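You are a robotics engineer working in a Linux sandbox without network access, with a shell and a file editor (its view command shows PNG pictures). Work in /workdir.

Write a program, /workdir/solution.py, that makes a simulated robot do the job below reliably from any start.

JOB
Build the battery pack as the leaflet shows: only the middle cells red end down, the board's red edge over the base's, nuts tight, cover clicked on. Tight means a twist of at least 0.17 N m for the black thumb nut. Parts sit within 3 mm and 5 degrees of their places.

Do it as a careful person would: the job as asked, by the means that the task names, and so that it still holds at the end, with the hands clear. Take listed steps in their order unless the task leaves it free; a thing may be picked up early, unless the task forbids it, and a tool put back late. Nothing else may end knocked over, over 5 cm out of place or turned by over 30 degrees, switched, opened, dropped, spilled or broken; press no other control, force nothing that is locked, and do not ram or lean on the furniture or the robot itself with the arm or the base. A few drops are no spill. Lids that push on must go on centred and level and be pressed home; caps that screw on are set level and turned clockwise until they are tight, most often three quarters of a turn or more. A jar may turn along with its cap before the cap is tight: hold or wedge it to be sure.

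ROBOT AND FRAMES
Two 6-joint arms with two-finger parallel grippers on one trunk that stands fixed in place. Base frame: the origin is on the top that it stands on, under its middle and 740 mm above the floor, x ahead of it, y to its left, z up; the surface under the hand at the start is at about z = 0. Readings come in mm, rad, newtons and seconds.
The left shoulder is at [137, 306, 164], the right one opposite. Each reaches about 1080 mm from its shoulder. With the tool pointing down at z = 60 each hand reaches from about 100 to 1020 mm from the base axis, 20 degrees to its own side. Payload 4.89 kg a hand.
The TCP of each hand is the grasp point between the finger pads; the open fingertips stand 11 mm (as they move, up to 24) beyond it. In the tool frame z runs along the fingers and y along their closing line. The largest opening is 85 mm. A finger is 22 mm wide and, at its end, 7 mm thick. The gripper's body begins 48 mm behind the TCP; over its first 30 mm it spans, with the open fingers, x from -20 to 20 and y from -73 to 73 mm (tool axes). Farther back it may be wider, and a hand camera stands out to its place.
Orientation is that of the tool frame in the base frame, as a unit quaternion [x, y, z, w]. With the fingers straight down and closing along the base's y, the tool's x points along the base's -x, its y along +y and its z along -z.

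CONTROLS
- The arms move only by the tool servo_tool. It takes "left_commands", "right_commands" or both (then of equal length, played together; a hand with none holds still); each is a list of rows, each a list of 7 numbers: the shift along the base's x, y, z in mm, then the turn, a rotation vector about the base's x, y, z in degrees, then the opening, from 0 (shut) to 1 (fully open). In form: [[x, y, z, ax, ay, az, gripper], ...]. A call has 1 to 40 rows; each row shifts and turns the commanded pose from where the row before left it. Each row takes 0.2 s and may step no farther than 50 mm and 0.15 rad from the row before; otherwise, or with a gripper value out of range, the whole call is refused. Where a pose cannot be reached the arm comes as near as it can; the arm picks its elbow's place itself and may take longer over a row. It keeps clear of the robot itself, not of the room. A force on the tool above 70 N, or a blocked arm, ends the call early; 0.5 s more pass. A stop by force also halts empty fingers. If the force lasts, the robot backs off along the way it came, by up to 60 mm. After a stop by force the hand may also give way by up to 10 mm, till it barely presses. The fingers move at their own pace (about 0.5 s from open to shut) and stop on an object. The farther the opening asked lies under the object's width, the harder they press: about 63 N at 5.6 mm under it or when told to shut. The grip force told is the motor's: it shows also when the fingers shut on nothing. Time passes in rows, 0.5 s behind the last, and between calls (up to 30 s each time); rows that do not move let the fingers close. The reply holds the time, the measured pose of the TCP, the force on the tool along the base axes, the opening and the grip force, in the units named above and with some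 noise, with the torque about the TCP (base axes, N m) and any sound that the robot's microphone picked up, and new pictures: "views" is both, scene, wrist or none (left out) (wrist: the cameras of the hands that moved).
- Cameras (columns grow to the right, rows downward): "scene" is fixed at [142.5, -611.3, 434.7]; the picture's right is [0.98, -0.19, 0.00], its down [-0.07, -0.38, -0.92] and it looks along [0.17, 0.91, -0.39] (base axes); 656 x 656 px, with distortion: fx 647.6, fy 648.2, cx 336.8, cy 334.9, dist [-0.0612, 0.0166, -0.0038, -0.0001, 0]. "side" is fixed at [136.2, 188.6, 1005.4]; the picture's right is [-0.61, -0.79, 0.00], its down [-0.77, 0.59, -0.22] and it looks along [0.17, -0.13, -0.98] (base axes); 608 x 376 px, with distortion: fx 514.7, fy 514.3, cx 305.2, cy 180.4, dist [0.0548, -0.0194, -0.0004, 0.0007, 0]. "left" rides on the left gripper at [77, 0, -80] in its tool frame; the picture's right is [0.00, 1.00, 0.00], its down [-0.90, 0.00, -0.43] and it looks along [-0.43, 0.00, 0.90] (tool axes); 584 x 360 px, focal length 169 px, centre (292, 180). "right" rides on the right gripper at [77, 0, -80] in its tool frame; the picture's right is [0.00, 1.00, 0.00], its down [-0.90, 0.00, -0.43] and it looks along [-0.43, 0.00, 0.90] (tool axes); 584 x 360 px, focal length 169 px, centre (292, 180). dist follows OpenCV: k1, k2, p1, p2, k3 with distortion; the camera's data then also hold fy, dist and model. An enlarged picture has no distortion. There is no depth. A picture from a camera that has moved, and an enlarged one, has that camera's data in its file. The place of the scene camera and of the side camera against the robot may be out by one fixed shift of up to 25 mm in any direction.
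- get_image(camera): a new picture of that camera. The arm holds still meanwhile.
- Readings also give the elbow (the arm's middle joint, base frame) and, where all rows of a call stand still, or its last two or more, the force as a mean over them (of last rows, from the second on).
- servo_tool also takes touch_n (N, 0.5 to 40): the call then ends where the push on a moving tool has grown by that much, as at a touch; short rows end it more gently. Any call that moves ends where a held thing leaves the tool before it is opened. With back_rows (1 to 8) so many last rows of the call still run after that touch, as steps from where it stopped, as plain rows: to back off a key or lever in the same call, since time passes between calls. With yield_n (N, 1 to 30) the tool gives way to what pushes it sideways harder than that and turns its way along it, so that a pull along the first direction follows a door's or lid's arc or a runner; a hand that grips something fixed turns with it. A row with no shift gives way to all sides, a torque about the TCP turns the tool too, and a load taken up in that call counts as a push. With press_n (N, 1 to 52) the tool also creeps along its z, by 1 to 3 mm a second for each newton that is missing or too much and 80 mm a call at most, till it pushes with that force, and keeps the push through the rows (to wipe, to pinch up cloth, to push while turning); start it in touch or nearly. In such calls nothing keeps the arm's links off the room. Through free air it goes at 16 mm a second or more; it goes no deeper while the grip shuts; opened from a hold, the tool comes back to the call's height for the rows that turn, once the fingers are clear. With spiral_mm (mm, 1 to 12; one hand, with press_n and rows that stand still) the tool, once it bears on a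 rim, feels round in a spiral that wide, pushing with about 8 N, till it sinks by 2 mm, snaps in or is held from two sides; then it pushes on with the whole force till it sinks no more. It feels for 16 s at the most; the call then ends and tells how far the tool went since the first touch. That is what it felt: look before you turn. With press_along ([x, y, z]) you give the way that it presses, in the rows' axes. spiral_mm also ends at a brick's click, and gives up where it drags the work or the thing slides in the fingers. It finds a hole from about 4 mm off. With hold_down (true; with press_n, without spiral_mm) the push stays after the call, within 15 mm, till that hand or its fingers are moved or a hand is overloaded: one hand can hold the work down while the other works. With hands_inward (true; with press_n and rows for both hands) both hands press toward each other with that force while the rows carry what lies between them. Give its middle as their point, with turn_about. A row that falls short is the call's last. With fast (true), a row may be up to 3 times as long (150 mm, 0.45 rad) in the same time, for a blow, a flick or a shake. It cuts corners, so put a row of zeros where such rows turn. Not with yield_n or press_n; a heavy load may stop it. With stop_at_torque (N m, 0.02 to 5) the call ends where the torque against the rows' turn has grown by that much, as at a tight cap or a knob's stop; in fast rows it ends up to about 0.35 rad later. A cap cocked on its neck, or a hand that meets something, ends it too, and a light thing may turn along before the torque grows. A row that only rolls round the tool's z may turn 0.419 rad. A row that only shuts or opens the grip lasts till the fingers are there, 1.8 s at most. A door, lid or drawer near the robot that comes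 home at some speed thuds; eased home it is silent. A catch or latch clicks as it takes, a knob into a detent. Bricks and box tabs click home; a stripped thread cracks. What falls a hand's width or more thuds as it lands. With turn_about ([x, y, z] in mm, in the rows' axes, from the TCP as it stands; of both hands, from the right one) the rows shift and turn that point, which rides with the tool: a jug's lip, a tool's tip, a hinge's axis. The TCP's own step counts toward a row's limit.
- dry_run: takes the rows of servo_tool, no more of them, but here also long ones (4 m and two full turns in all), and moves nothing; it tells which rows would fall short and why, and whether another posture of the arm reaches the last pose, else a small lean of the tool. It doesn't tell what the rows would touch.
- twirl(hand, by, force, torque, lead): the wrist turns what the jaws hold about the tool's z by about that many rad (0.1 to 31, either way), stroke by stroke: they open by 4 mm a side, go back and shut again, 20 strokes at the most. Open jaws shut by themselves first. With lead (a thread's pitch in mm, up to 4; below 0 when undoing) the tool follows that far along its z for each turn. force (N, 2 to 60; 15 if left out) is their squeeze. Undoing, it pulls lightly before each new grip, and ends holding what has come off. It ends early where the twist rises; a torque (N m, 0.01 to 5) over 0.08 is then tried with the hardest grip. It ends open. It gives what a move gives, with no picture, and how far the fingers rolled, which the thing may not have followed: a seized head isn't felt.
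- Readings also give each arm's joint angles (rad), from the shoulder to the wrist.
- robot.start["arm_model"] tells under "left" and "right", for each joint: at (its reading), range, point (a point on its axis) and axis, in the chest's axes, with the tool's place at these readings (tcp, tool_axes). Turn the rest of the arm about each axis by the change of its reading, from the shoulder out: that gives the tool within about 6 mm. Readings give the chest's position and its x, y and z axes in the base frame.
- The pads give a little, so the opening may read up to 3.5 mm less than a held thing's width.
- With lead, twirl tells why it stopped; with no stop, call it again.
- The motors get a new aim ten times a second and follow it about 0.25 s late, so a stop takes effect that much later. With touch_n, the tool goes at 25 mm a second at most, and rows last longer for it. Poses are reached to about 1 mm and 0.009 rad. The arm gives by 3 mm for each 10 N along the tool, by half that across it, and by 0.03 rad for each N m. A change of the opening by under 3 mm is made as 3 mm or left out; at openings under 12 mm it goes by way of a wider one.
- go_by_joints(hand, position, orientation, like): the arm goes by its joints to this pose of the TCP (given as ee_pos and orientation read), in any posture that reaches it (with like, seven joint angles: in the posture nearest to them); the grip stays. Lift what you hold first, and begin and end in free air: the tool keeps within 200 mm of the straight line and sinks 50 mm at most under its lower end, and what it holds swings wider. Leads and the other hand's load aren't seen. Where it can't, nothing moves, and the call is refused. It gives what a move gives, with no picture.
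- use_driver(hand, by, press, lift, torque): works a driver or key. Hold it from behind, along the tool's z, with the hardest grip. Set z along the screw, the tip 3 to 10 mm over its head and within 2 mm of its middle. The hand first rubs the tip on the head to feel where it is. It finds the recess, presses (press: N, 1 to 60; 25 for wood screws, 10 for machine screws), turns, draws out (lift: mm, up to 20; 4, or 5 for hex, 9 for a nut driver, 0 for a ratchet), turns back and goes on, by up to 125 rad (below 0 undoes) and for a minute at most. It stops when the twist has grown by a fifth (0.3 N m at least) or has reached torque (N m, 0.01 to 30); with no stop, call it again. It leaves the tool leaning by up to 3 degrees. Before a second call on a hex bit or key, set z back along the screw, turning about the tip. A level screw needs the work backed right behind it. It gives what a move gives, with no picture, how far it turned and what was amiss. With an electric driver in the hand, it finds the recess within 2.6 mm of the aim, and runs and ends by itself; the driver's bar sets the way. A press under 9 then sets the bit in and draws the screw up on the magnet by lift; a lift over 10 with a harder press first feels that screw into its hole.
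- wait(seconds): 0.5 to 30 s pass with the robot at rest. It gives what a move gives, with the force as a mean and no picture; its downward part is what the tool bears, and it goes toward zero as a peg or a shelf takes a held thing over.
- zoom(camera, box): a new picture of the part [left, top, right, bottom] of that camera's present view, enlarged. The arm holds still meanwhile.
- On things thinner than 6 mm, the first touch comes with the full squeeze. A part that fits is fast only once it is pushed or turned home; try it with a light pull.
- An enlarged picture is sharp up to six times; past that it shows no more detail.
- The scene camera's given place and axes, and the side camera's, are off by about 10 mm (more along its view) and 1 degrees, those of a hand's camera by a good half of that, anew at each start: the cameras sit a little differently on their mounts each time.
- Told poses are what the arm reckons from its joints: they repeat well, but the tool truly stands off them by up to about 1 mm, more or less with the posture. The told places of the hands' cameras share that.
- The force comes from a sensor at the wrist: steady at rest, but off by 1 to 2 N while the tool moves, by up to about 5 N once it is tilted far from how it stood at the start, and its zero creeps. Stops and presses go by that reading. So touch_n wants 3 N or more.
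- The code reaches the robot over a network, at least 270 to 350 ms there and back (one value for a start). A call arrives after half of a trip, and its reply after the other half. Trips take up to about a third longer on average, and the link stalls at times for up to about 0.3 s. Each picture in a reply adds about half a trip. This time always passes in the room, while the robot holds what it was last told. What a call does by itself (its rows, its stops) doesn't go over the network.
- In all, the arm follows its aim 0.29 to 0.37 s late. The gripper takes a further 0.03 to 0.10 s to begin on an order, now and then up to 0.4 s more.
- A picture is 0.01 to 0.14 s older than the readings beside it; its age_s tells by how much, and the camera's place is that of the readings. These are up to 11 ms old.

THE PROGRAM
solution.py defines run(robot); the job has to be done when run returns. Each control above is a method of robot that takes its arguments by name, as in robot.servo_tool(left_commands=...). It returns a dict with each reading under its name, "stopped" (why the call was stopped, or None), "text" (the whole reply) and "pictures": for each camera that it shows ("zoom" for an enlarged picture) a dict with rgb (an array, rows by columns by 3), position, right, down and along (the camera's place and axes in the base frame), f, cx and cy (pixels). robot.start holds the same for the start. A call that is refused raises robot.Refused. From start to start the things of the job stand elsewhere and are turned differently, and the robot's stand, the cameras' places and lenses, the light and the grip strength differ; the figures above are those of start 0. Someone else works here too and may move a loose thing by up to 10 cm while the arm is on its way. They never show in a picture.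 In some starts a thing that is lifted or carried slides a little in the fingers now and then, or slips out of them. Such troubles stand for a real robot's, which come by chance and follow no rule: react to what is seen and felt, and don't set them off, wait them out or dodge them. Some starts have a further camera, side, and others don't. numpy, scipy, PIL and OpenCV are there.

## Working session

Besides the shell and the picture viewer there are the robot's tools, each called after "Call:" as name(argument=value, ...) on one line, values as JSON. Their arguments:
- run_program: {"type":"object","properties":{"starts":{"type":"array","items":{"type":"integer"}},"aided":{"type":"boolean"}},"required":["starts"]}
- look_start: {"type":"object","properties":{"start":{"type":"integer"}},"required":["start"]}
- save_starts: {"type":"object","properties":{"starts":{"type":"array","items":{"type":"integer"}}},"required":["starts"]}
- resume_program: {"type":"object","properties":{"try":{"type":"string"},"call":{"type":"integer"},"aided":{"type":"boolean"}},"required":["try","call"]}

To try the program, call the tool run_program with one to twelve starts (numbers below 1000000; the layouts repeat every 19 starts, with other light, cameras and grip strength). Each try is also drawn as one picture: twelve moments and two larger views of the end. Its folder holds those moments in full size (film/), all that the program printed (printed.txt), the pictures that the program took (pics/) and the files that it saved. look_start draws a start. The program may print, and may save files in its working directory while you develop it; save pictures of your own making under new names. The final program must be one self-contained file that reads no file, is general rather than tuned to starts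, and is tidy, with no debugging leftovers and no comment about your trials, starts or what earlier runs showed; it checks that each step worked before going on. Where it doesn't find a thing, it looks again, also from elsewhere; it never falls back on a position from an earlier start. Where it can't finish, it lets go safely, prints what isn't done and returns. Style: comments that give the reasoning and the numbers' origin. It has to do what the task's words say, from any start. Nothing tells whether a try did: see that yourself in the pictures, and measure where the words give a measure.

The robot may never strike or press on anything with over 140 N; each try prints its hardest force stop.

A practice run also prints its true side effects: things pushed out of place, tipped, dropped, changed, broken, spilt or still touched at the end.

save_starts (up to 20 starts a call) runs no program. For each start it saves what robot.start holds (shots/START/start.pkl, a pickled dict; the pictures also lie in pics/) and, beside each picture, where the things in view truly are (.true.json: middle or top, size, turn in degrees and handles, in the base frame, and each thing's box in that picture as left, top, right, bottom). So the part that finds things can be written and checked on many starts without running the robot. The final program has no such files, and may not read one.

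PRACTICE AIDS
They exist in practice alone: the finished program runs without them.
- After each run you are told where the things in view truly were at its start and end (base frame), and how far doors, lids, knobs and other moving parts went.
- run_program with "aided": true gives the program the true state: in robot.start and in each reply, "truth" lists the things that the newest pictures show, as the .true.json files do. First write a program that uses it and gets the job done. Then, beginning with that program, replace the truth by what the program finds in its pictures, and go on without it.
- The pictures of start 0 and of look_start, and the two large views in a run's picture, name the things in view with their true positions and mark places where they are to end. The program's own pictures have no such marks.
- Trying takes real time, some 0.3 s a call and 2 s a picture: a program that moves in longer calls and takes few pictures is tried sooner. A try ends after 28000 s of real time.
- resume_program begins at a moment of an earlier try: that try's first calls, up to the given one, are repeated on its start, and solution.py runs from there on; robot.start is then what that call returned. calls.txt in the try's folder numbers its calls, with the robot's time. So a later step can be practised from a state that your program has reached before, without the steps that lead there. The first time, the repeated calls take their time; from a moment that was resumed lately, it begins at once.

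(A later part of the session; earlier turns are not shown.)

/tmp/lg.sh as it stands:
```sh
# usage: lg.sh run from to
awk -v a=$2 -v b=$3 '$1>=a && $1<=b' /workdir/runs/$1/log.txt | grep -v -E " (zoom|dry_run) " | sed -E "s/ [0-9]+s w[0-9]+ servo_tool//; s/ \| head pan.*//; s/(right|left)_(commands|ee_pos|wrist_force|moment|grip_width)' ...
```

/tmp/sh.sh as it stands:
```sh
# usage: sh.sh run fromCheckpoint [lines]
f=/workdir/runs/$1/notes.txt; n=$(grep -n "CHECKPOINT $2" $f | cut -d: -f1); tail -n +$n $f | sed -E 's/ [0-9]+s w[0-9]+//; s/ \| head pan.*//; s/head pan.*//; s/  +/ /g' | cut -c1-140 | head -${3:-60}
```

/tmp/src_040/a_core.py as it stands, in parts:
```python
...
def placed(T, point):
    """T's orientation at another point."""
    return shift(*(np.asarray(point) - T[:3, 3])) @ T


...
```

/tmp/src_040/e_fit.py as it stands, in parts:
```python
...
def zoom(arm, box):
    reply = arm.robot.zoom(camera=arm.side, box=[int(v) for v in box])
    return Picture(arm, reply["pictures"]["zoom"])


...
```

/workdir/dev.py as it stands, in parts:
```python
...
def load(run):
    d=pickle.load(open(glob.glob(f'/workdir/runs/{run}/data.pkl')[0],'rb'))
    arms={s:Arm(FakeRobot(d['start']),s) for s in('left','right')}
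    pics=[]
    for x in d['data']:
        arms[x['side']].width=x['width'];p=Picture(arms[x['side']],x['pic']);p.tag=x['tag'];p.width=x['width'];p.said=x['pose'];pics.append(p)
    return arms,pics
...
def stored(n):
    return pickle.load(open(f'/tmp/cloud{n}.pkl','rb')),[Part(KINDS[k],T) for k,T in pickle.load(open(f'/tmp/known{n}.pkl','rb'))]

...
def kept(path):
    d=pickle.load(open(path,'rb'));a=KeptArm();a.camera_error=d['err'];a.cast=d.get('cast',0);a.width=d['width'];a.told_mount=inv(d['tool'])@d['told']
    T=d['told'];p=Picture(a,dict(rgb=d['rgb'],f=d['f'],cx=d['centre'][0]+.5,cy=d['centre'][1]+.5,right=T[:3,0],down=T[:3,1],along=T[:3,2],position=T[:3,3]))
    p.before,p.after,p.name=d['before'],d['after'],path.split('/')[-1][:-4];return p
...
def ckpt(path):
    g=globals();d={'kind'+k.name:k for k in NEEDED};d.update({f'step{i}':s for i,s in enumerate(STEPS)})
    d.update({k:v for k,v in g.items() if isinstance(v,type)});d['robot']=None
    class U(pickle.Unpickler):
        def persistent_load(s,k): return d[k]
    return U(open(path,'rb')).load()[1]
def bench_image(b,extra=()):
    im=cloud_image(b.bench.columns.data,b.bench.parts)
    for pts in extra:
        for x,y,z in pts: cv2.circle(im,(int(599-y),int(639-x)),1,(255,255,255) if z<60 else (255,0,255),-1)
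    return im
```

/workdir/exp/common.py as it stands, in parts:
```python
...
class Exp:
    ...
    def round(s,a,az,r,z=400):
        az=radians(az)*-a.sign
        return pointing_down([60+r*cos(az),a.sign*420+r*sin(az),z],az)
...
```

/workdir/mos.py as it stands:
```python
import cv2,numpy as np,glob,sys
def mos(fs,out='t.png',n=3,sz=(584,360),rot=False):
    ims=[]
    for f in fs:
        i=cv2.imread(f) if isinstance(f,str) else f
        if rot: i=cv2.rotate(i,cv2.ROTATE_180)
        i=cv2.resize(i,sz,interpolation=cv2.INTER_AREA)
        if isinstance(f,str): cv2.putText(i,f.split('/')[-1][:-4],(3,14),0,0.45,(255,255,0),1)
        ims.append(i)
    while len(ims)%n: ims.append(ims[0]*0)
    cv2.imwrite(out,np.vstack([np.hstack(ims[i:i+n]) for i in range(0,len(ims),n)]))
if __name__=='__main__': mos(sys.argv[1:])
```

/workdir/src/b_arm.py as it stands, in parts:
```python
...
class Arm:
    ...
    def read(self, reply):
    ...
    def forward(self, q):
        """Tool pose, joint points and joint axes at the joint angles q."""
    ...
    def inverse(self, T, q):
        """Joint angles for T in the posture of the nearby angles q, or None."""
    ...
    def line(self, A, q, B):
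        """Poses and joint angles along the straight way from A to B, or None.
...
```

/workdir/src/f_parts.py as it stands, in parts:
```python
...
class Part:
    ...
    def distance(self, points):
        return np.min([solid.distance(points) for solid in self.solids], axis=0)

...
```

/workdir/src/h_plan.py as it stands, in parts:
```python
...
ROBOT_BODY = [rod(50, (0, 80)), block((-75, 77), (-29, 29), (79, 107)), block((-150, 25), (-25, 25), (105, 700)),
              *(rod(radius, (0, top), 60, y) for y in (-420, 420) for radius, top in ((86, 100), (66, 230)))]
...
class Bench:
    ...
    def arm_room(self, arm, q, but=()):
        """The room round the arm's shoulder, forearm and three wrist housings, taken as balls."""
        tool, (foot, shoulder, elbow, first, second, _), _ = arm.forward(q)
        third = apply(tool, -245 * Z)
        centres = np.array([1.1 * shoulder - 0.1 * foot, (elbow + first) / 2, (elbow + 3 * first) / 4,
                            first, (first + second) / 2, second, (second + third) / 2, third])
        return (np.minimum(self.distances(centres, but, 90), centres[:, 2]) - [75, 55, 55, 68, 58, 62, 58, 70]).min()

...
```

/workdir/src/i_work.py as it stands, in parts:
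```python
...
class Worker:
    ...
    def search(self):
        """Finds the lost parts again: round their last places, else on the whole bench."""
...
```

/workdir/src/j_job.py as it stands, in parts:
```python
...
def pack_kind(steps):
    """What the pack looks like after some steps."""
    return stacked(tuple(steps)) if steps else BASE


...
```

```bash
cd /workdir; export OMP_NUM_THREADS=1; cat > /tmp/b.py <<'E'
exec(open('dev.py').read())
for n in range(19,38):
    r=glob.glob(f'/workdir/runs/01[12]_start{n}')[0]
    truth=list(pickle.load(open(r+'/data.pkl','rb'))['truth'].values())
    pickle.dump(truth,open(f'/tmp/truth{n}.pkl','wb'))
    if n==31: print(truth[0])
    print(n,[(t['name'][:12],[round(v) for v in t.get('middle',[0])][:2],round(t.get('turn',0))) for t in truth if 'leaflet' in t['name']])
E
python - < /tmp/b.py; grep -n leant runs/04[45]*/log.txt | sed -E 's/servo_tool.*ee_pos: (\[[^]]*\]).*(the [a-z ]* leant.*)/\1 \2/' | cut -c1-170 | head -30
```

```text
19 []
20 []
21 []
22 []
23 []
24 []
25 []
26 []
27 []
28 [('leaflet', [0], 0), ('leaflet', [0], 0), ('leaflet', [0], 0)]
29 []
30 []
{'name': 'battery pack base', 'centre': [232.0, 101.0, 44.0], 'size': [138.0, 76.0, 89.0], 'yaw': 89.0, 'tilt': 0, 'foot_top_z': [0.0, 89.0]}
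31 []
32 []
33 []
34 []
35 []
36 []
37 []
runs/045_start31/log.txt:1150:1150 1968s w3583 [444.2, -140.2, 69.3] the right forearm leant on something, up to 10 N
runs/045_start31/log.txt:1151:1151 1969s w3585 [443.4, -140.2, 71.2] the right forearm leant on something, up to 8 N
runs/045_start31/log.txt:1197:1197 2052s w3694 [428.9, 270.2, 34.3] the right forearm leant on something, up to 14 N
```

```bash
cd /workdir; export OMP_NUM_THREADS=1; cat > /tmp/b.py <<'E'
exec(open('dev.py').read())
print([(t['name'],t['centre'],t['size'],t['yaw']) for t in pickle.load(open('/tmp/truth28.pkl','rb')) if 'leaflet' in t['name']])
b=ckpt('runs/045_start31/s14.ckpt'); b.pack.kind=pack_kind(b.done); a=b.arms[0]; ex=[]
for n,pos in ((1148,[444.2,-140.2,69.3]),(1194,[428.9,270.2,34.3])):
    p=kept(f'runs/045_start31/n{n}_inhand_module.pkl'); T=placed(p.tool,pos)
    hub=b.hub(a); q=a.line(hub,a.inverse(hub,a.q_model),T)[-1][1]
    tool,P,ax=a.forward(q); print(T[:3,2],P.round(),b.bench.arm_room(a,q),np.degrees(q).round())
    ex+=[np.linspace(u,v,60) for u,v in zip(P,[*P[1:],tool[:3,3]])]
cv2.imwrite('/tmp/m.png',bench_image(b,ex))
E
python - < /tmp/b.py; ls runs/045_start31/film; sed -n 1150p runs/045_start31/calls.txt | cut -c1-300; ls runs/045_start31/pics | wc -l
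```

```text
[('leaflet', [623.0, 102.0, 133.0], [420.0, 193.0, 265.0], -87.0), ('leaflet', [617.0, -495.0, 133.0], [420.0, 193.0, 265.0], -90.0), ('leaflet', [547.0, 615.0, 133.0], [420.0, 193.0, 265.0], -90.0)]
[-0.7  -0.   -0.71] [[  60. -420.  164.]
 [  26. -286.  164.]
 [ 263. -361.  532.]
 [ 576. -280.  310.]
 [ 545. -157.  310.]
 [ 544. -140.  170.]] 10.660173489567285 [14. 30. 95. 81. 80. 10.]
[-0.57 -0.   -0.82] [[  60. -420.  164.]
 [ -37. -322.  164.]
 [ 321. -152.  365.]
 [ 593.  117.  277.]
 [ 504.  207.  277.]
 [ 510.  270.  151.]] 10.685959755851002 [45. 62. 41. 76. 66. 39.]
00_0s.png
01_51s.png
02_105s.png
03_201s.png
04_327s.png
05_504s.png
06_823s.png
07_1036s.png
08_1275s.png
09_1576s.png
10_1941s.png
11_2383s.png
1150 1967.8 s servo_tool
456
```

View /tmp/m.png

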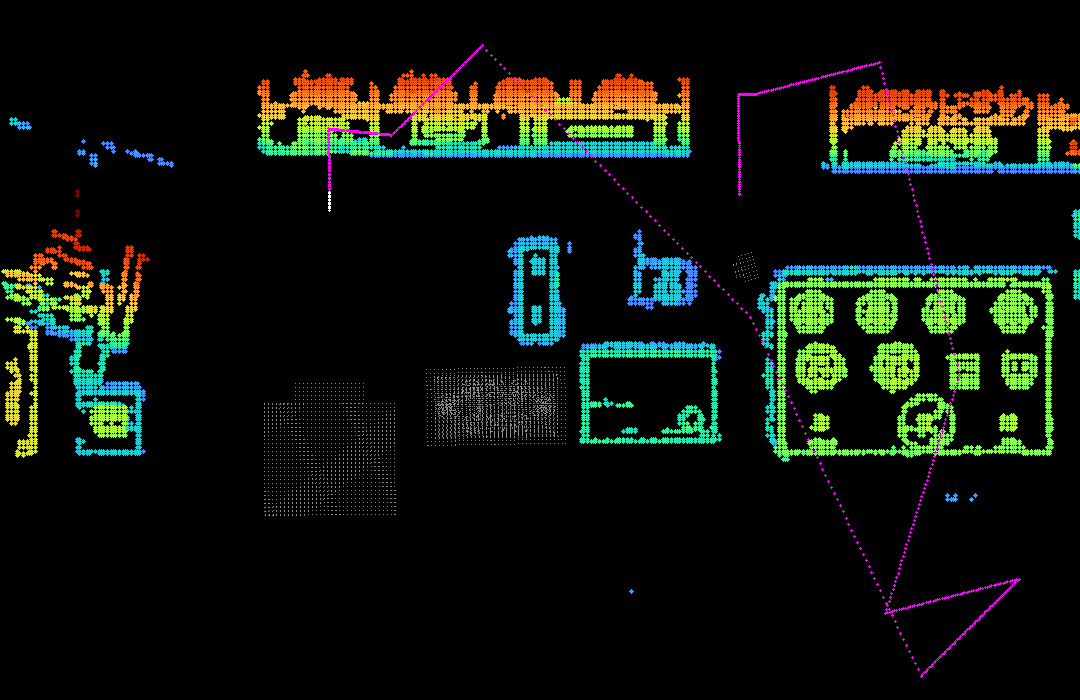

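```bash
cd /workdir; export OMP_NUM_THREADS=1; cat > /tmp/b.py <<'E'
exec(open('dev.py').read())
for n in range(19,38):
    cl,kn=stored(n); p=cl[cl[:,2]>70]
    for s in ROBOT_BODY: p=p[s.distance(p)>8]
    tree=KDTree(p);_,c=connected_components(tree.sparse_distance_matrix(tree,25,output_type='coo_matrix'));out=[]
    for k in np.unique(c):
        q=p[c==k]
        if len(q)>25:
            co=np.linalg.lstsq(np.c_[q[:,2],q[:,1]-q[:,1].mean(),np.ones(len(q))],q[:,0],rcond=None)[0]
            out.append(f'n{len(q)} x0={co[2]:.0f} y{q[:,1].min():.0f}..{q[:,1].max():.0f} z{q[:,2].max():.0f} s{co[0]:.2f},{co[1]:.2f}')
    print(n,' | '.join(out))
E
python - < /tmp/b.py
```

```text
19 n119 x0=581 y570..597 z84 s-3.74,0.28 | n104 x0=450 y456..504 z108 s0.56,-0.06 | n571 x0=527 y-474..-231 z108 s0.48,0.01 | n1287 x0=541 y-90..339 z99 s0.48,-0.00
20 n339 x0=384 y513..597 z111 s-1.00,0.91 | n270 x0=447 y402..486 z153 s0.60,0.01 | n280 x0=518 y-438..-282 z108 s0.58,0.01 | n1458 x0=540 y-138..288 z108 s0.48,0.00
21 n470 x0=348 y513..597 z117 s-0.54,0.94 | n383 x0=447 y402..513 z147 s0.59,-0.00 | n236 x0=516 y-438..-282 z108 s0.59,0.01 | n1434 x0=543 y-72..354 z99 s0.43,0.00
22 n395 x0=308 y447..585 z123 s-0.60,-0.01 | n38 x0=365 y-444..-393 z153 s-0.00,0.01 | n39 x0=505 y417..459 z192 s-0.42,0.07 | n54 x0=487 y-435..-357 z153 s-0.37,0.03 | n655 x0=395 y348..552 z183 s0.60,0.01 | n640 x0=471 y-480..-333 z144 s0.55,0.01 | n1521 x0=487 y-186..6 z135 s0.52,0.01 | n1206 x0=488 y18..228 z135 s0.54,-0.00
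23 n503 x0=373 y513..597 z117 s-0.83,0.85 | n251 x0=447 y402..495 z153 s0.58,-0.01 | n39 x0=497 y441..471 z141 s0.21,-0.12 | n333 x0=520 y-438..-282 z108 s0.55,0.01 | n1532 x0=537 y-138..288 z99 s0.52,0.00
24 n137 x0=416 y-432..-411 z105 s-0.92,-0.53 | n66 x0=322 y-480..-459 z117 s0.21,0.24 | n31 x0=327 y21..72 z75 s0.24,-0.01 | n26 x0=620 y534..558 z87 s-1.82,0.42 | n786 x0=521 y-441..-132 z105 s0.53,-0.00 | n401 x0=521 y324..441 z111 s0.56,-0.03 | n1332 x0=531 y15..303 z117 s0.52,-0.03
25 n562 x0=357 y519..600 z117 s-0.68,0.69 | n381 x0=447 y402..507 z153 s0.58,-0.02 | n440 x0=518 y-456..-282 z111 s0.57,0.01 | n1921 x0=524 y-132..297 z117 s0.54,0.01
26 n517 x0=328 y462..594 z123 s-0.80,0.22 | n35 x0=372 y-450..-399 z153 s-0.05,-0.01 | n1160 x0=398 y351..567 z189 s0.58,0.01 | n711 x0=469 y-480..-333 z141 s0.57,0.01 | n3093 x0=485 y-186..240 z135 s0.54,-0.00 | n26 x0=655 y111..144 z84 s-0.67,-0.01
27 n1020 x0=335 y408..597 z141 s-0.33,0.26 | n1110 x0=449 y303..516 z159 s0.57,0.00 | n43 x0=524 y-432..-381 z99 s0.52,-0.06 | n1349 x0=539 y-237..189 z105 s0.50,0.00
28 n317 x0=395 y513..597 z117 s-1.08,0.82 | n316 x0=447 y402..492 z153 s0.60,-0.02 | n219 x0=517 y-438..-282 z108 s0.57,0.01 | n1761 x0=529 y-114..312 z111 s0.50,-0.04
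29 n445 x0=365 y516..600 z123 s-1.26,0.71 | n628 x0=397 y402..597 z165 s0.59,0.01 | n892 x0=468 y-474..-282 z141 s0.57,0.00 | n1296 x0=485 y-138..57 z135 s0.56,-0.00 | n1308 x0=485 y69..288 z141 s0.56,-0.00
30 n49 x0=367 y-480..-465 z99 s-0.93,-0.75 | n92 x0=305 y-438..-411 z105 s-0.28,-0.20 | n63 x0=402 y555..585 z105 s0.54,-0.11 | n2096 x0=470 y-480..-132 z144 s0.56,0.00 | n2899 x0=485 y12..438 z135 s0.55,-0.00
31 n125 x0=576 y564..597 z81 s-4.34,0.65 | n437 x0=404 y453..597 z141 s0.51,-0.01 | n1552 x0=479 y-480..-231 z147 s0.45,0.04 | n3237 x0=484 y-90..339 z141 s0.56,0.00
32 n56 x0=217 y513..579 z75 s0.45,0.38 | n790 x0=369 y462..597 z132 s-0.70,0.52 | n570 x0=447 y354..480 z147 s0.59,-0.01 | n40 x0=561 y135..156 z87 s-0.34,0.06 | n224 x0=514 y-462..-333 z105 s0.63,0.00 | n1319 x0=545 y-186..240 z108 s0.44,0.00
33 n1069 x0=353 y414..597 z132 s-0.48,0.34 | n1144 x0=450 y303..501 z153 s0.54,-0.00 | n32 x0=603 y-36..45 z156 s-0.54,0.01 | n75 x0=519 y-426..-381 z99 s0.56,-0.07 | n1738 x0=522 y-237..195 z108 s0.52,0.01
34 n374 x0=380 y513..597 z117 s-0.92,0.82 | n243 x0=447 y402..483 z147 s0.58,-0.01 | n295 x0=519 y-438..-282 z108 s0.56,0.01 | n1793 x0=526 y-165..261 z108 s0.51,-0.01
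35 n588 x0=370 y516..597 z117 s-0.78,0.88 | n26 x0=407 y519..543 z147 s-0.21,0.02 | n431 x0=446 y402..510 z159 s0.59,-0.01 | n264 x0=513 y-435..-282 z99 s0.63,-0.00 | n1671 x0=536 y-138..288 z108 s0.53,0.00
36 n291 x0=360 y531..597 z117 s-0.64,0.85 | n275 x0=450 y405..489 z156 s0.57,-0.03 | n349 x0=520 y-447..-282 z108 s0.56,0.01 | n1300 x0=559 y-138..288 z120 s0.28,0.00
37 n610 x0=360 y513..597 z117 s-0.67,0.71 | n400 x0=446 y402..513 z153 s0.60,-0.02 | n345 x0=518 y-438..-282 z111 s0.57,0.00 | n1424 x0=545 y-135..294 z99 s0.48,-0.00
```

```bash
cd /workdir; bash /tmp/sh.sh 045_start29 s10 12; grep -n chosen runs/045_start29/notes.txt | cut -c1-90; python - <<'E'
from mos import mos
import glob
f=sorted(glob.glob('runs/045_start29/film/*'));print(f[-5:])
mos([f[1],f[8],f[9],f[11]],'/tmp/m.png',2,(656,656))
E
```

```text
511 CHECKPOINT s10
516 chosen board right 0 0 42 11.40 [0. 0. 0.] 32 5.00
518 sight board 0.87 0.79 at [ 423.3 -167. 0.6] d [ 0.55 -0.06 0.27] r [-0.12 0.11 0.13]
521 sight board 0.78 0.86 at [ 423.1 -166.8 0.5] d [-0.17 0.17 -0.12] r [ 0.15 -0.12 -0.13]
524 gripped board 22.10 0.00 at [-0.1 -0.1 28.5] d [-0.09 -0.05 0.35] r [ 0.1 -0.48 -0.02]
528 TROUBLE the right arm did not get through: stopped in row 12 (right hand): the held thing left the tool; the commanded pose is now the m
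7:149 177s w257 chosen holder right 0 0 78 11.50 [0. 0. 0.] 68 5.80
18:185 247s w337 chosen cell right 0 0 38 11.10 [0. 0. 0.] 28 6.00
30:219 312s w410 chosen cell right 0 0 38 11.00 [0. 0. 0.] 28 6.00
42:251 370s w475 chosen cell right 0 0 38 11.50 [0. 0. 0.] 28 5.90
54:283 426s w536 chosen cell right 0 0 38 11.50 [0. 0. 0.] 21.50 1.90
66:315 481s w607 chosen cell right 0 0 30 6.80 [0. 0. 0.] 28 5.90
78:345 531s w663 chosen cell right 0 0 38 11.50 [0. 0. 0.] 21.50 1.90
90:374 582s w718 chosen spacer right 0 0 35 11.40 [0. 0. 0.] 25 3.30
102:409 640s w777 chosen spacer right 0 0 35 11.50 [0. 0. 0.] 25 3.30
114:456 709s w866 chosen holder right 1 25 78 8.80 [0. 0. 0.] 68 6.50
120:482 754s w919 chosen holder right 0 0 78 11.50 [0. 0. 0.] 68 5.80
131:516 810s w1008 chosen board right 0 0 42 11.40 [0. 0. 0.] 32 5.00
['runs/045_start29/film/07_505s.png', 'runs/045_start29/film/08_697s.png', 'runs/045_start29/film/09_862s.png', 'runs/045_start29/film/10_1014s.png', 'runs/045_start29/film/11_1147s.png']
```

View /tmp/m.png

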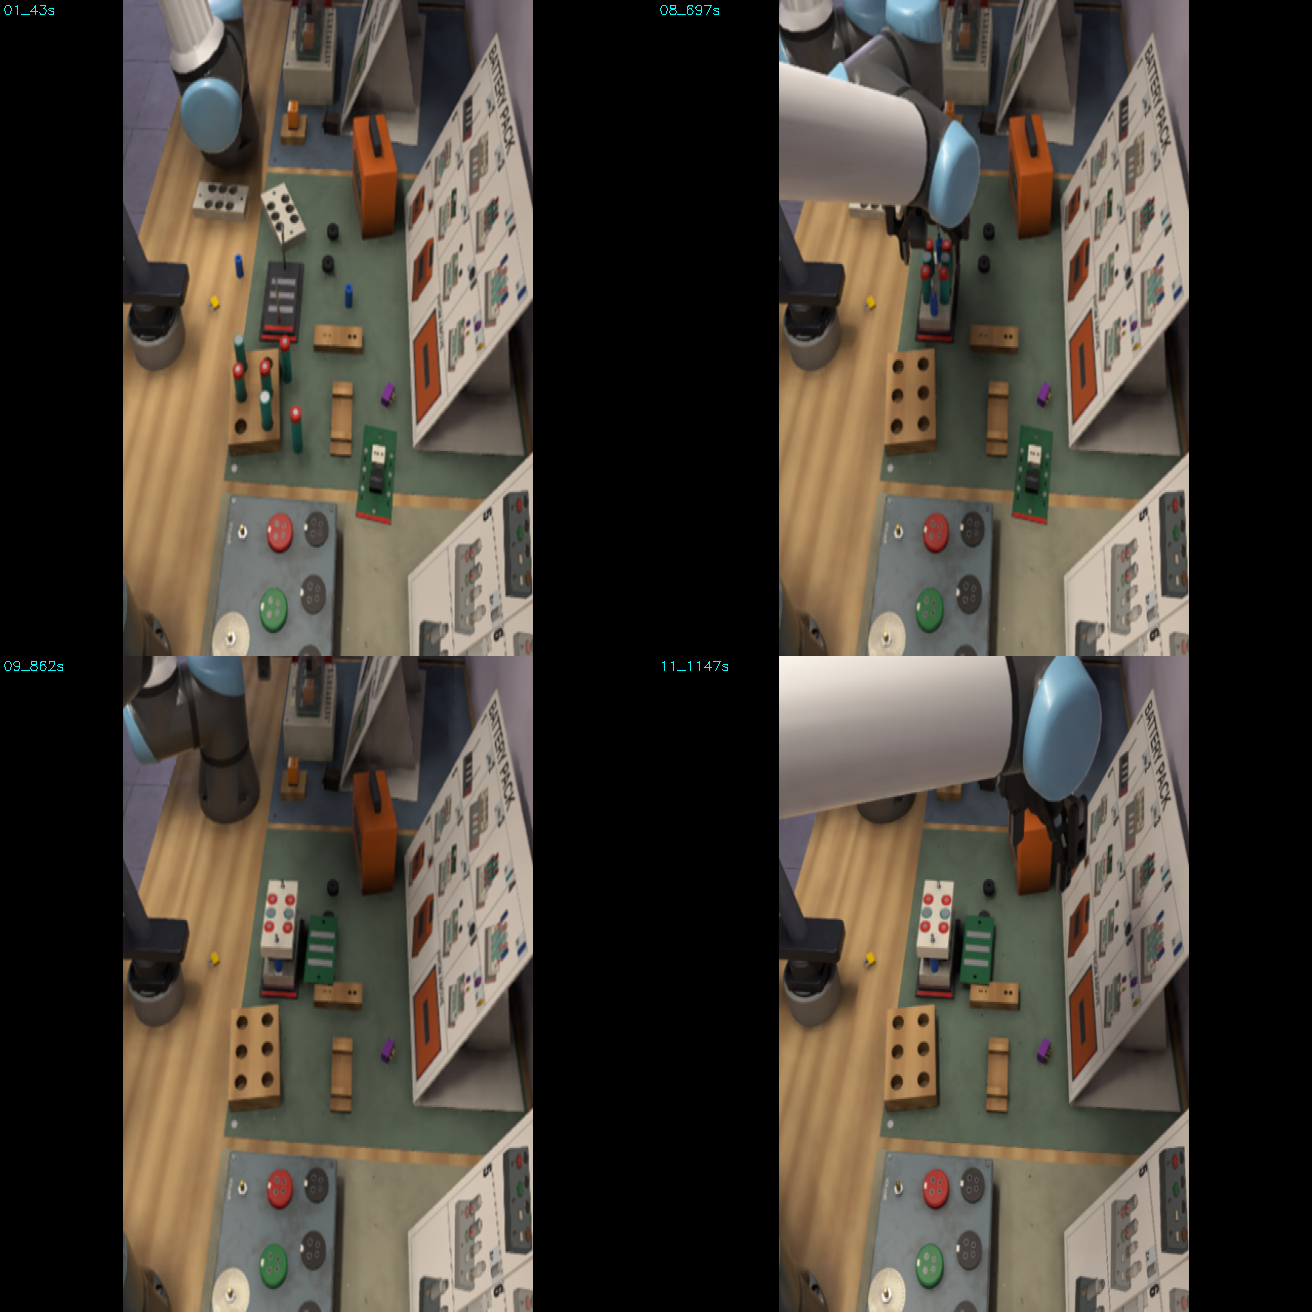

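```bash
cd /workdir; python - <<'E'
import re,glob
for r in ('045_start29','045_start31'):
  for l in open(f'runs/{r}/log.txt'):
    m=re.search(r'left_ee_pos: (\[.*?\]).*left_wrist_force: (\[.*?\])',l)
    if m and 'left_commands' in l and max(map(abs,eval(m[2])))>2.5: print(r,l.split()[0],m[1],m[2])
E
grep left_commands runs/045_start29/log.txt | grep -v dry_run | awk '$1>600' | sed -E 's/servo_tool.*sum (\[[^]]*\]).*ee_pos: (\[[^]]*\]).*/\1 \2/; s/  +/ /g' | cut -c1-120; ls runs/045_start29/pics | head -8; ls runs/045_start29/pics | tail -70 | grep png | tr '\n' ' '
```

```text
045_start31 1039 [233.4, 94.0, 114.9] [-0.7, -7.3, 22.6]
045_start31 1040 [233.4, 94.2, 115.1] [1.7, -3.4, 6.0]
045_start31 1042 [233.4, 94.3, 115.1] [1.8, -4.1, 2.1]
045_start31 1043 [233.4, 94.5, 115.3] [1.7, -4.6, -1.1]
045_start31 1044 [233.1, 95.1, 116.4] [0.9, -2.0, -7.4]
045_start31 1045 [232.9, 96.2, 114.4] [1.9, -5.8, 24.5]
045_start31 1046 [233.0, 96.4, 114.7] [-0.2, -1.0, 5.0]
045_start31 1048 [232.8, 96.6, 167.7] [0.7, -1.3, -2.6]
045_start31 1055 [232.3, 119.3, 133.2] [-0.1, -0.2, 20.3]
045_start31 1056 [232.2, 119.4, 133.1] [0.2, 0.0, 25.8]
045_start31 1057 [232.3, 119.2, 132.0] [-0.1, -0.1, 28.9]
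045_start31 1058 [232.3, 119.3, 128.8] [-0.3, -0.8, 28.0]
045_start31 1059 [232.3, 119.1, 128.6] [0.0, 1.1, 41.1]
045_start31 1060 [232.3, 119.0, 128.6] [-0.5, 2.0, 43.9]
045_start31 1061 [232.3, 119.1, 128.6] [-0.8, 0.2, 51.3]
045_start31 1062 [232.4, 119.3, 129.1] [0.9, -2.1, 3.0]
045_start31 1236 [449.5, 461.4, 272.1] [-1.9, -2.1, 4.7]
045_start31 1239 [450.8, 330.6, 274.0] [-1.4, -1.8, 13.9]
658 1014s w1185 [ 279.9 78.1 -281.4 0.17 -0.16 208.13] [329.0, 198.4, 420.2]
659 1016s w1186 [0. 0. 0. 0. 0. 0.] [329.0, 198.4, 420.2]
661 1020s w1189 [ 86. 316.6 -150.2 0.15 -0.23 75.23] [413.9, 515.4, 270.3]
664 1023s w1192 [ 1.1 -130.4 -0.3 0.16 -0.02 0.11] [415.3, 384.8, 269.8]
667 1026s w1195 [ -0.3 -139.8 0.2 -0.09 -0.07 0.11] [414.8, 244.8, 270.1]
670 1029s w1198 [-129.8 20.2 -0.1 -0.05 0.25 -0.46] [285.4, 265.0, 269.9]
673 1033s w1200 [ -0.4 170. 0.1 0.16 -0.02 0.21] [284.5, 435.1, 269.7]
676 1040s w1206 [ 0.5 -0.1 0.3 0.13 -0.23 -149.79] [284.9, 435.0, 269.4]
679 1043s w1209 [ 0.1 -170. 0.6 0.16 0.02 -0.27] [284.5, 264.7, 270.4]
682 1046s w1211 [130.5 -19.7 -0.4 0.25 -0.05 0.05] [415.3, 245.5, 269.4]
685 1049s w1214 [ -0.3 139.5 0.6 -0.36 0.28 0.05] [414.9, 385.2, 270.5]
688 1052s w1217 [ 0.1 129.8 -0.5 0.34 -0.12 0.05] [414.2, 514.7, 270.5]
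691 1054s w1219 [ 0. 0. 59.5 -0. -0. -0. ] [414.3, 514.2, 330.0]
693 1062s w1224 [-363.47 -391.82 372.37 -0.07 -0.08 -101.33] [51.7, 123.5, 702.8]
000_left.json
000_left.png
000_right.json
000_right.png
000_scene.json
000_scene.png
000_side.json
000_side.png
689_zoom.png 692_zoom.png 695_zoom.png 698_zoom.png 701_zoom.png 704_zoom.png 715_zoom.png 718_zoom.png 721_zoom.png 724_zoom.png 727_zoom.png 730_zoom.png 733_zoom.png 736_zoom.png 739_zoom.png 742_zoom.png 753_zoom.png 756_zoom.png 759_zoom.png 762_zoom.png 765_zoom.png 768_zoom.png 771_zoom.png 774_zoom.png 777_zoom.png 780_zoom.png 783_zoom.png 786_zoom.png 789_zoom.png 792_zoom.png 795_zoom.png 800_zoom.png 803_zoom.png 806_zoom.png 809_zoom.png 
```

```bash
cd /workdir; python - <<'E'
import glob,json,numpy as np
from mos import mos
out=[]
for r,tgs in (('045_start29',[(373,460)]),('045_start31',[(373,460),(373,330)])):
  fs=sorted(glob.glob(f'runs/{r}/pics/*zoom.json'),key=lambda f:int(f.split('/')[-1].split('_')[0]))
  for t in tgs:
    out+=[f[:-4]+'png' for f in fs if np.linalg.norm(np.array(json.load(open(f))['position'])-[*t,350])<25]
print(out)
mos(out,'/tmp/m.png',2,(584,360))
E
grep -h "left_commands" runs/045_start29/log.txt | grep -v dry_run | awk '$1<600' | sed -E 's/servo_tool.*sum (\[[^]]*\]).*ee_pos: (\[[^]]*\]).*force: (\[[^]]*\]).*/\1 \2 \3/; s/  +/ /g' | cut -c1-120 | sed -n '1,3p;14,18p'; bash /tmp/lg.sh 045_start31 1230 1243 200
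```

```text
['runs/045_start29/pics/013_zoom.png', 'runs/045_start29/pics/605_zoom.png', 'runs/045_start29/pics/739_zoom.png', 'runs/045_start31/pics/016_zoom.png', 'runs/045_start31/pics/1303_zoom.png', 'runs/045_start31/pics/1436_zoom.png', 'runs/045_start31/pics/020_zoom.png', 'runs/045_start31/pics/1306_zoom.png', 'runs/045_start31/pics/1433_zoom.png']
9 10s w9 [0. 0. 0. 0. 0. 0.] [641.6, 364.9, 280.3] [0.1, 0.0, 0.1]
11 12s w11 [-191.6 95.1 -10.3 0. 0. 0. ] [449.8, 459.3, 270.0] [0.8, -0.6, -0.1]
14 16s w14 [ 0.2 -129.3 0. 0. 0. 0. ] [449.6, 330.4, 269.9] [0.5, -0.2, 0.0]
552 878s w1070 [0. 0. 0. 0. 0. 0.] [328.6, 199.3, 420.9] [-0.1, 0.0, -0.2]
554 882s w1073 [ 121.4 260.7 -150.9 0. -0.11 0. ] [449.8, 460.2, 269.6] [-0.5, -0.6, -0.4]
557 885s w1076 [ 0.2 -130.2 0.4 -0.11 0.11 0.11] [450.0, 329.8, 270.3] [-0.3, 0.9, -0.3]
560 888s w1078 [ 0. -139.8 -0.3 -0.11 0.11 0.11] [449.9, 190.3, 269.3] [-0.2, 0.1, -1.5]
563 891s w1081 [-129.9 19.7 0.7 0.23 -0. 0. ] [319.6, 209.7, 270.1] [-0.2, -0.2, -0.6]
1231 {26 rows sum [-141.56 -315.34 372.46 -0.12 -0. -0.38] g85.0} => [50.7, -123.4, 702.1] | [0.1, 0.3, 0.2] | [-0.04, 0.0, 0.0] | 85.2
1233 {14 rows sum [ 279.9 78.6 -282.2 0.12 0.23 26.24] g0.0} => [330.3, 199.5, 419.9] | [-0.1, -0.3, -0.4] | [0.04, -0.02, 0.01] | 0.0
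1234 {1 rows sum [0. 0. 0. 0. 0. 0.] g85.0} => [330.2, 199.4, 419.9] | [0.1, -0.4, -0.8] | [0.06, 0.0, 0.02] | 85.2
1236 {12 rows sum [ 119.8 260.6 -149.9 0.11 0. -0.11] g85.0} => [449.5, 461.4, 272.1] | [-1.9, -2.1, 4.7] | [0.26, 0.03, 0.08] | 85.2
1239 {6 rows sum [ 0.5 -131.4 -2.1 -0.23 -0. -0.23] g85.0} => [450.8, 330.6, 274.0] | [-1.4, -1.8, 13.9] | [0.68, -0.1, 0.09] | 85.2
1242 {6 rows sum [ -0.8 -140.6 -4. -1.26 0.46 0.11] g85.0} => [448.9, 188.2, 264.4] | [0.1, 0.1, -0.7] | [-0.01, 0.0, 0.01] | 85.2
```

View /tmp/m.png

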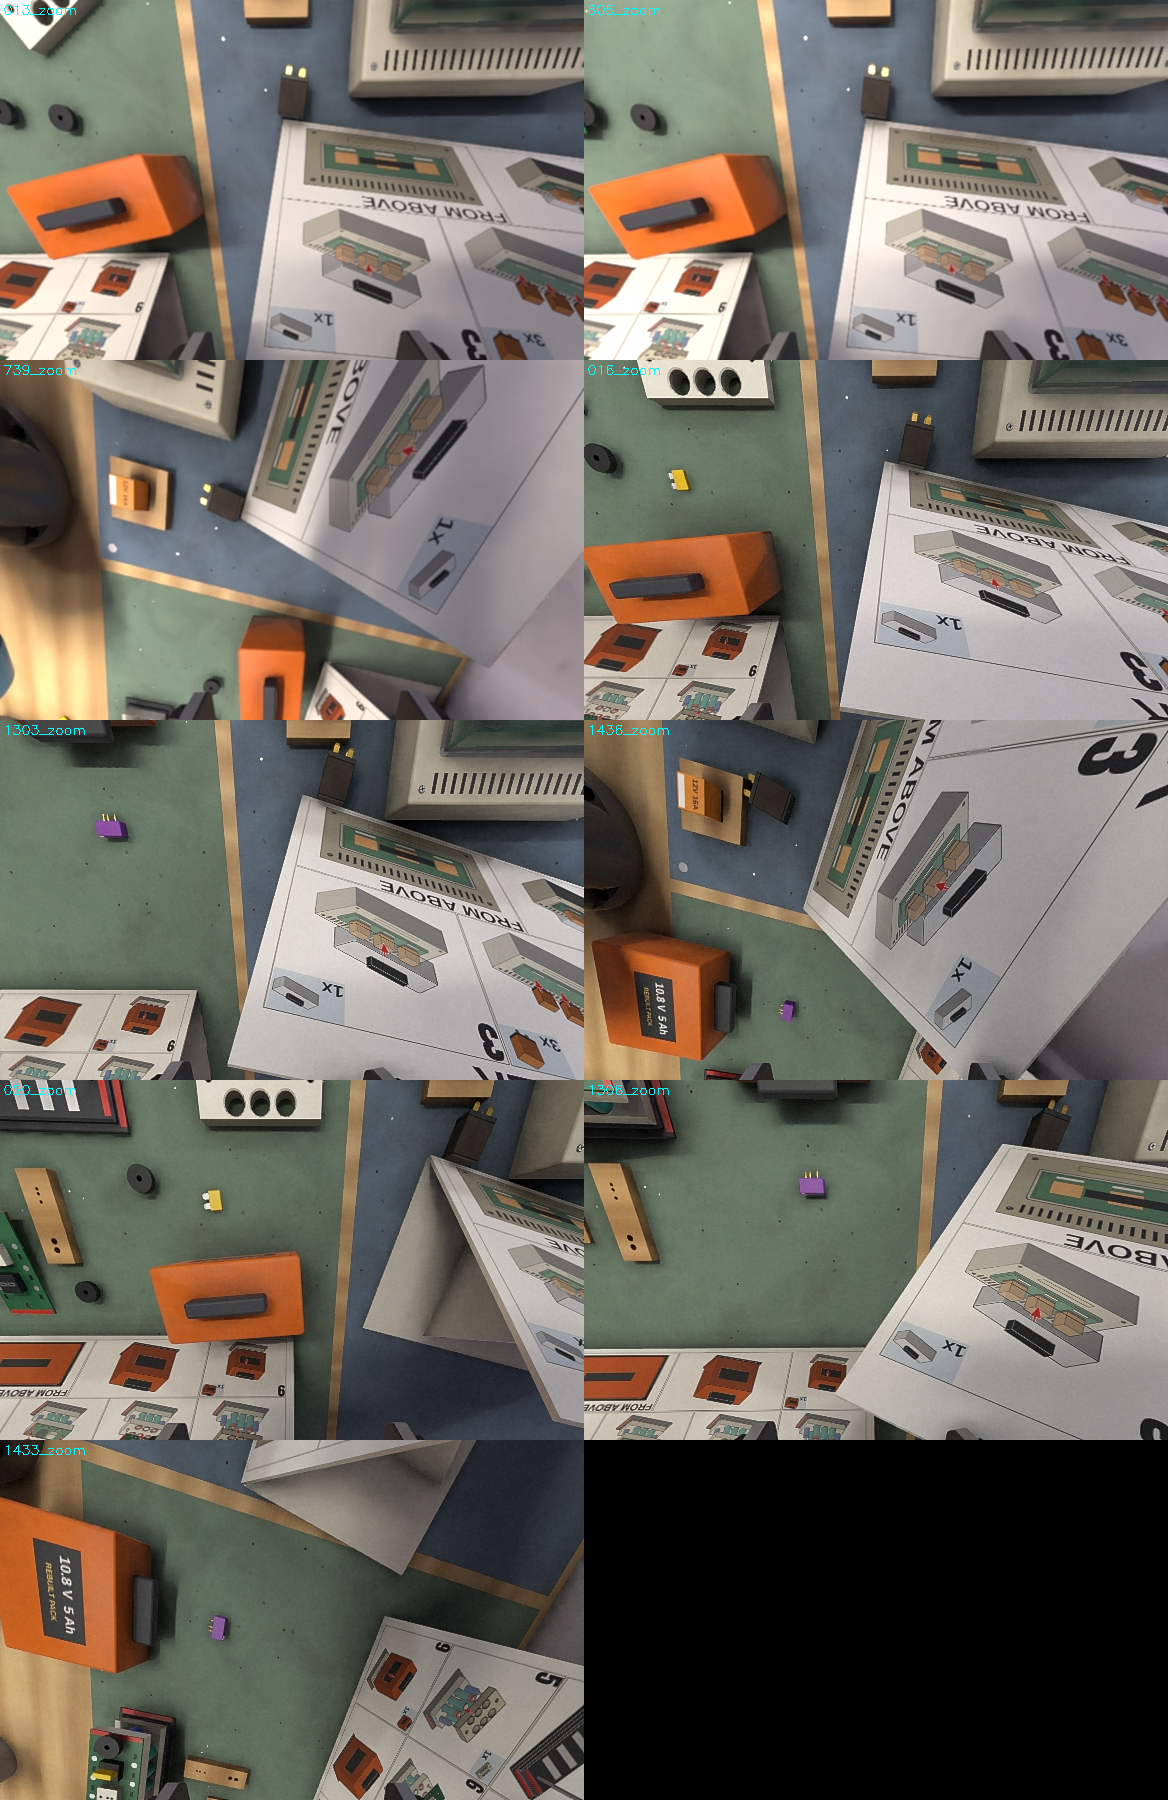

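```bash
cd /workdir; bash /tmp/sh.sh 045_start26 s15 30 | cut -c1-125; echo; bash /tmp/sh.sh 045_start27 s14 16| cut -c1-125; python - <<'E'
from mos import mos
import glob,cv2,numpy as np
cv2.imwrite('/tmp/m.png',np.vstack([cv2.imread(f'runs/045_start{n}/film.png')[600:] for n in (26,27)]))
E
```

```text
1091 CHECKPOINT s15
1098 chosen cover right 1 45 85.00 11.50 [0. 0. 0.] 78 6.50
1101 sight cover 0.87 0.97 at [465.3 245.1 34.7] d [-0.02 0.43 -0.25] r [ 0.06 -0.04 0.08]
1104 sight cover 0.87 0.97 at [465.3 245.1 34.6] d [-0. 0.08 -0.11] r [-0. -0.02 0.02]
1107 gripped cover 67.90 0.00 at [ 87.9 -0.3 101. ] d [-0.13 -0.3 0.45] r [-0.02 0.24 -0.23]
1112 in hand cover0.80 0.80 0.90 at [320.7 219.8 53.6] d [ 0.99 0.24 -0.13] r [-0.15 0.38 -0.2 ]
1120 sight cover 0.67 0.78 at [321.5 221. -1.3] d [ 1.26 -0.28 0.84] r [-0.34 -0.82 0.18]
1125 chosen cover right 0 0 34 11.50 [0. 0. 0.] 24 6.40
1127 sight cover 0.93 1.00 at [320.2 220.9 -0.5] d [-1.27 -0.12 0.76] r [ 0.09 0.75 -0.16]
1132 sight cover 0.95 0.94 at [320.1 220.9 -0.8] d [-0.15 -0.05 -0.22] r [ 0.16 -0.08 0.02]
1135 gripped cover 14.00 0.00 at [ 0.3 -0.2 138.5] d [ 0.31 -0.15 0.35] r [-0.01 0.17 -0.47]
1139 TROUBLE the right arm did not get through: stopped in row 4 (right hand): the held thing left the tool; the commanded po
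1156 found cover 0.00 0.00 at [359.4 208.7 35. ] d [44.35 0.73 35. ] r [-0.17 90.13 9.34]
1168 chosen cover right 1 75 80 0.70 [0. 0. 0.] 78 6.50
1170 sight cover 0.81 0.94 at [358.4 208.3 34.5] d [-1.08 -0.42 -0.55] r [ 0.08 0.02 -0.14]
1173 sight cover 0.79 0.98 at [358.4 208.5 34.4] d [-0.01 0.19 -0.01] r [-0.05 0.01 -0.01]
1174 TROUBLE the cover is not free to be taken
1191 found cover 0.00 0.00 at [359.4 208.7 35. ] d [1.04 0.22 0.56] r [-0.03 -0.03 0.02]
1205 chosen cover right 1 75 80 1.00 [0. 0. 0.] 78 6.50
1207 sight cover 0.74 0.93 at [358.5 208.6 35. ] d [-0.9 -0.11 -0.01] r [ 0.14 0.39 -0.28]
1211 TROUBLE the right hand met something on its way down
1225 chosen cover right 1 75 80 0.70 [0. 0. 0.] 78 6.50
1227 sight cover 0.67 0.93 at [358.6 207.8 34.8] d [ 0.06 -0.81 -0.21] r [-0.12 -0.2 0.41]
1232 TROUBLE the right hand met something on its way down
1246 chosen cover right 1 75 85.00 1.00 [0. 0. 0.] 78 6.50
1248 sight cover 0.72 0.92 at [360.9 209.8 35.5] d [2.31 1.97 0.76] r [-0.08 -0.24 0.17]
1260 chosen cover right 1 75 80 1.00 [0. 0. 0.] 78 6.50
1262 sight cover 0.70 0.92 at [360.9 209.5 35.4] d [-0.01 -0.29 -0.1 ] r [-0.04 0.02 0.13]
1266 TROUBLE the right hand met something on its way down
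1280 chosen cover right 1 75 80 1.00 [0. 0. 0.] 78 6.50

912 CHECKPOINT s14
919 chosen module right 1 90 33 2.10 [-0. -0. 20.] 36 6.50
921 sight module 0.96 0.68 at [114.8 -73.7 7. ] d [ 0.43 -0.48 -0.02] r [ 0.04 -0.03 0.32]
926 sight module 0.97 0.85 at [114.9 -73.6 6.8] d [ 0.08 0.14 -0.15] r [ 0.09 -0.02 0.08]
931 gripped module 26.00 0.00 at [ 6.6 0.1 19.1] d [-0.38 0.15 -0.5 ] r [-0.29 -0.26 0.34]
935 TROUBLE the right arm did not get through: stopped in row 5 (right hand): the held thing left the tool; the commanded pos
952 found module 0.00 0.00 at [154.4 -75.6 7. ] d [-80.53 -2.2 0. ] r [ -0. -0. -32.01]
953 TROUBLE the module is out of reach as it seems to lie
970 found module 0.00 0.00 at [154.6 -75.9 7. ] d [ 0.2 -0.24 0. ] r [0. 0. 0.34]
971 TROUBLE the module is out of reach as it seems to lie
988 found module 0.00 0.00 at [154.5 -75.9 7. ] d [-0.12 0. 0. ] r [-0. -0. -0.24]
989 TROUBLE the module is out of reach as it seems to lie
1006 found module 0.00 0.00 at [154.6 -75.9 7. ] d [0.12 0.01 0. ] r [-0. -0. 0.57]
1007 TROUBLE the module is out of reach as it seems to lie
1024 found module 0.00 0.00 at [154.5 -75.7 7. ] d [-0.11 0.11 0. ] r [ 0. 0. -0.8]
1025 TROUBLE the module is out of reach as it seems to lie
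```

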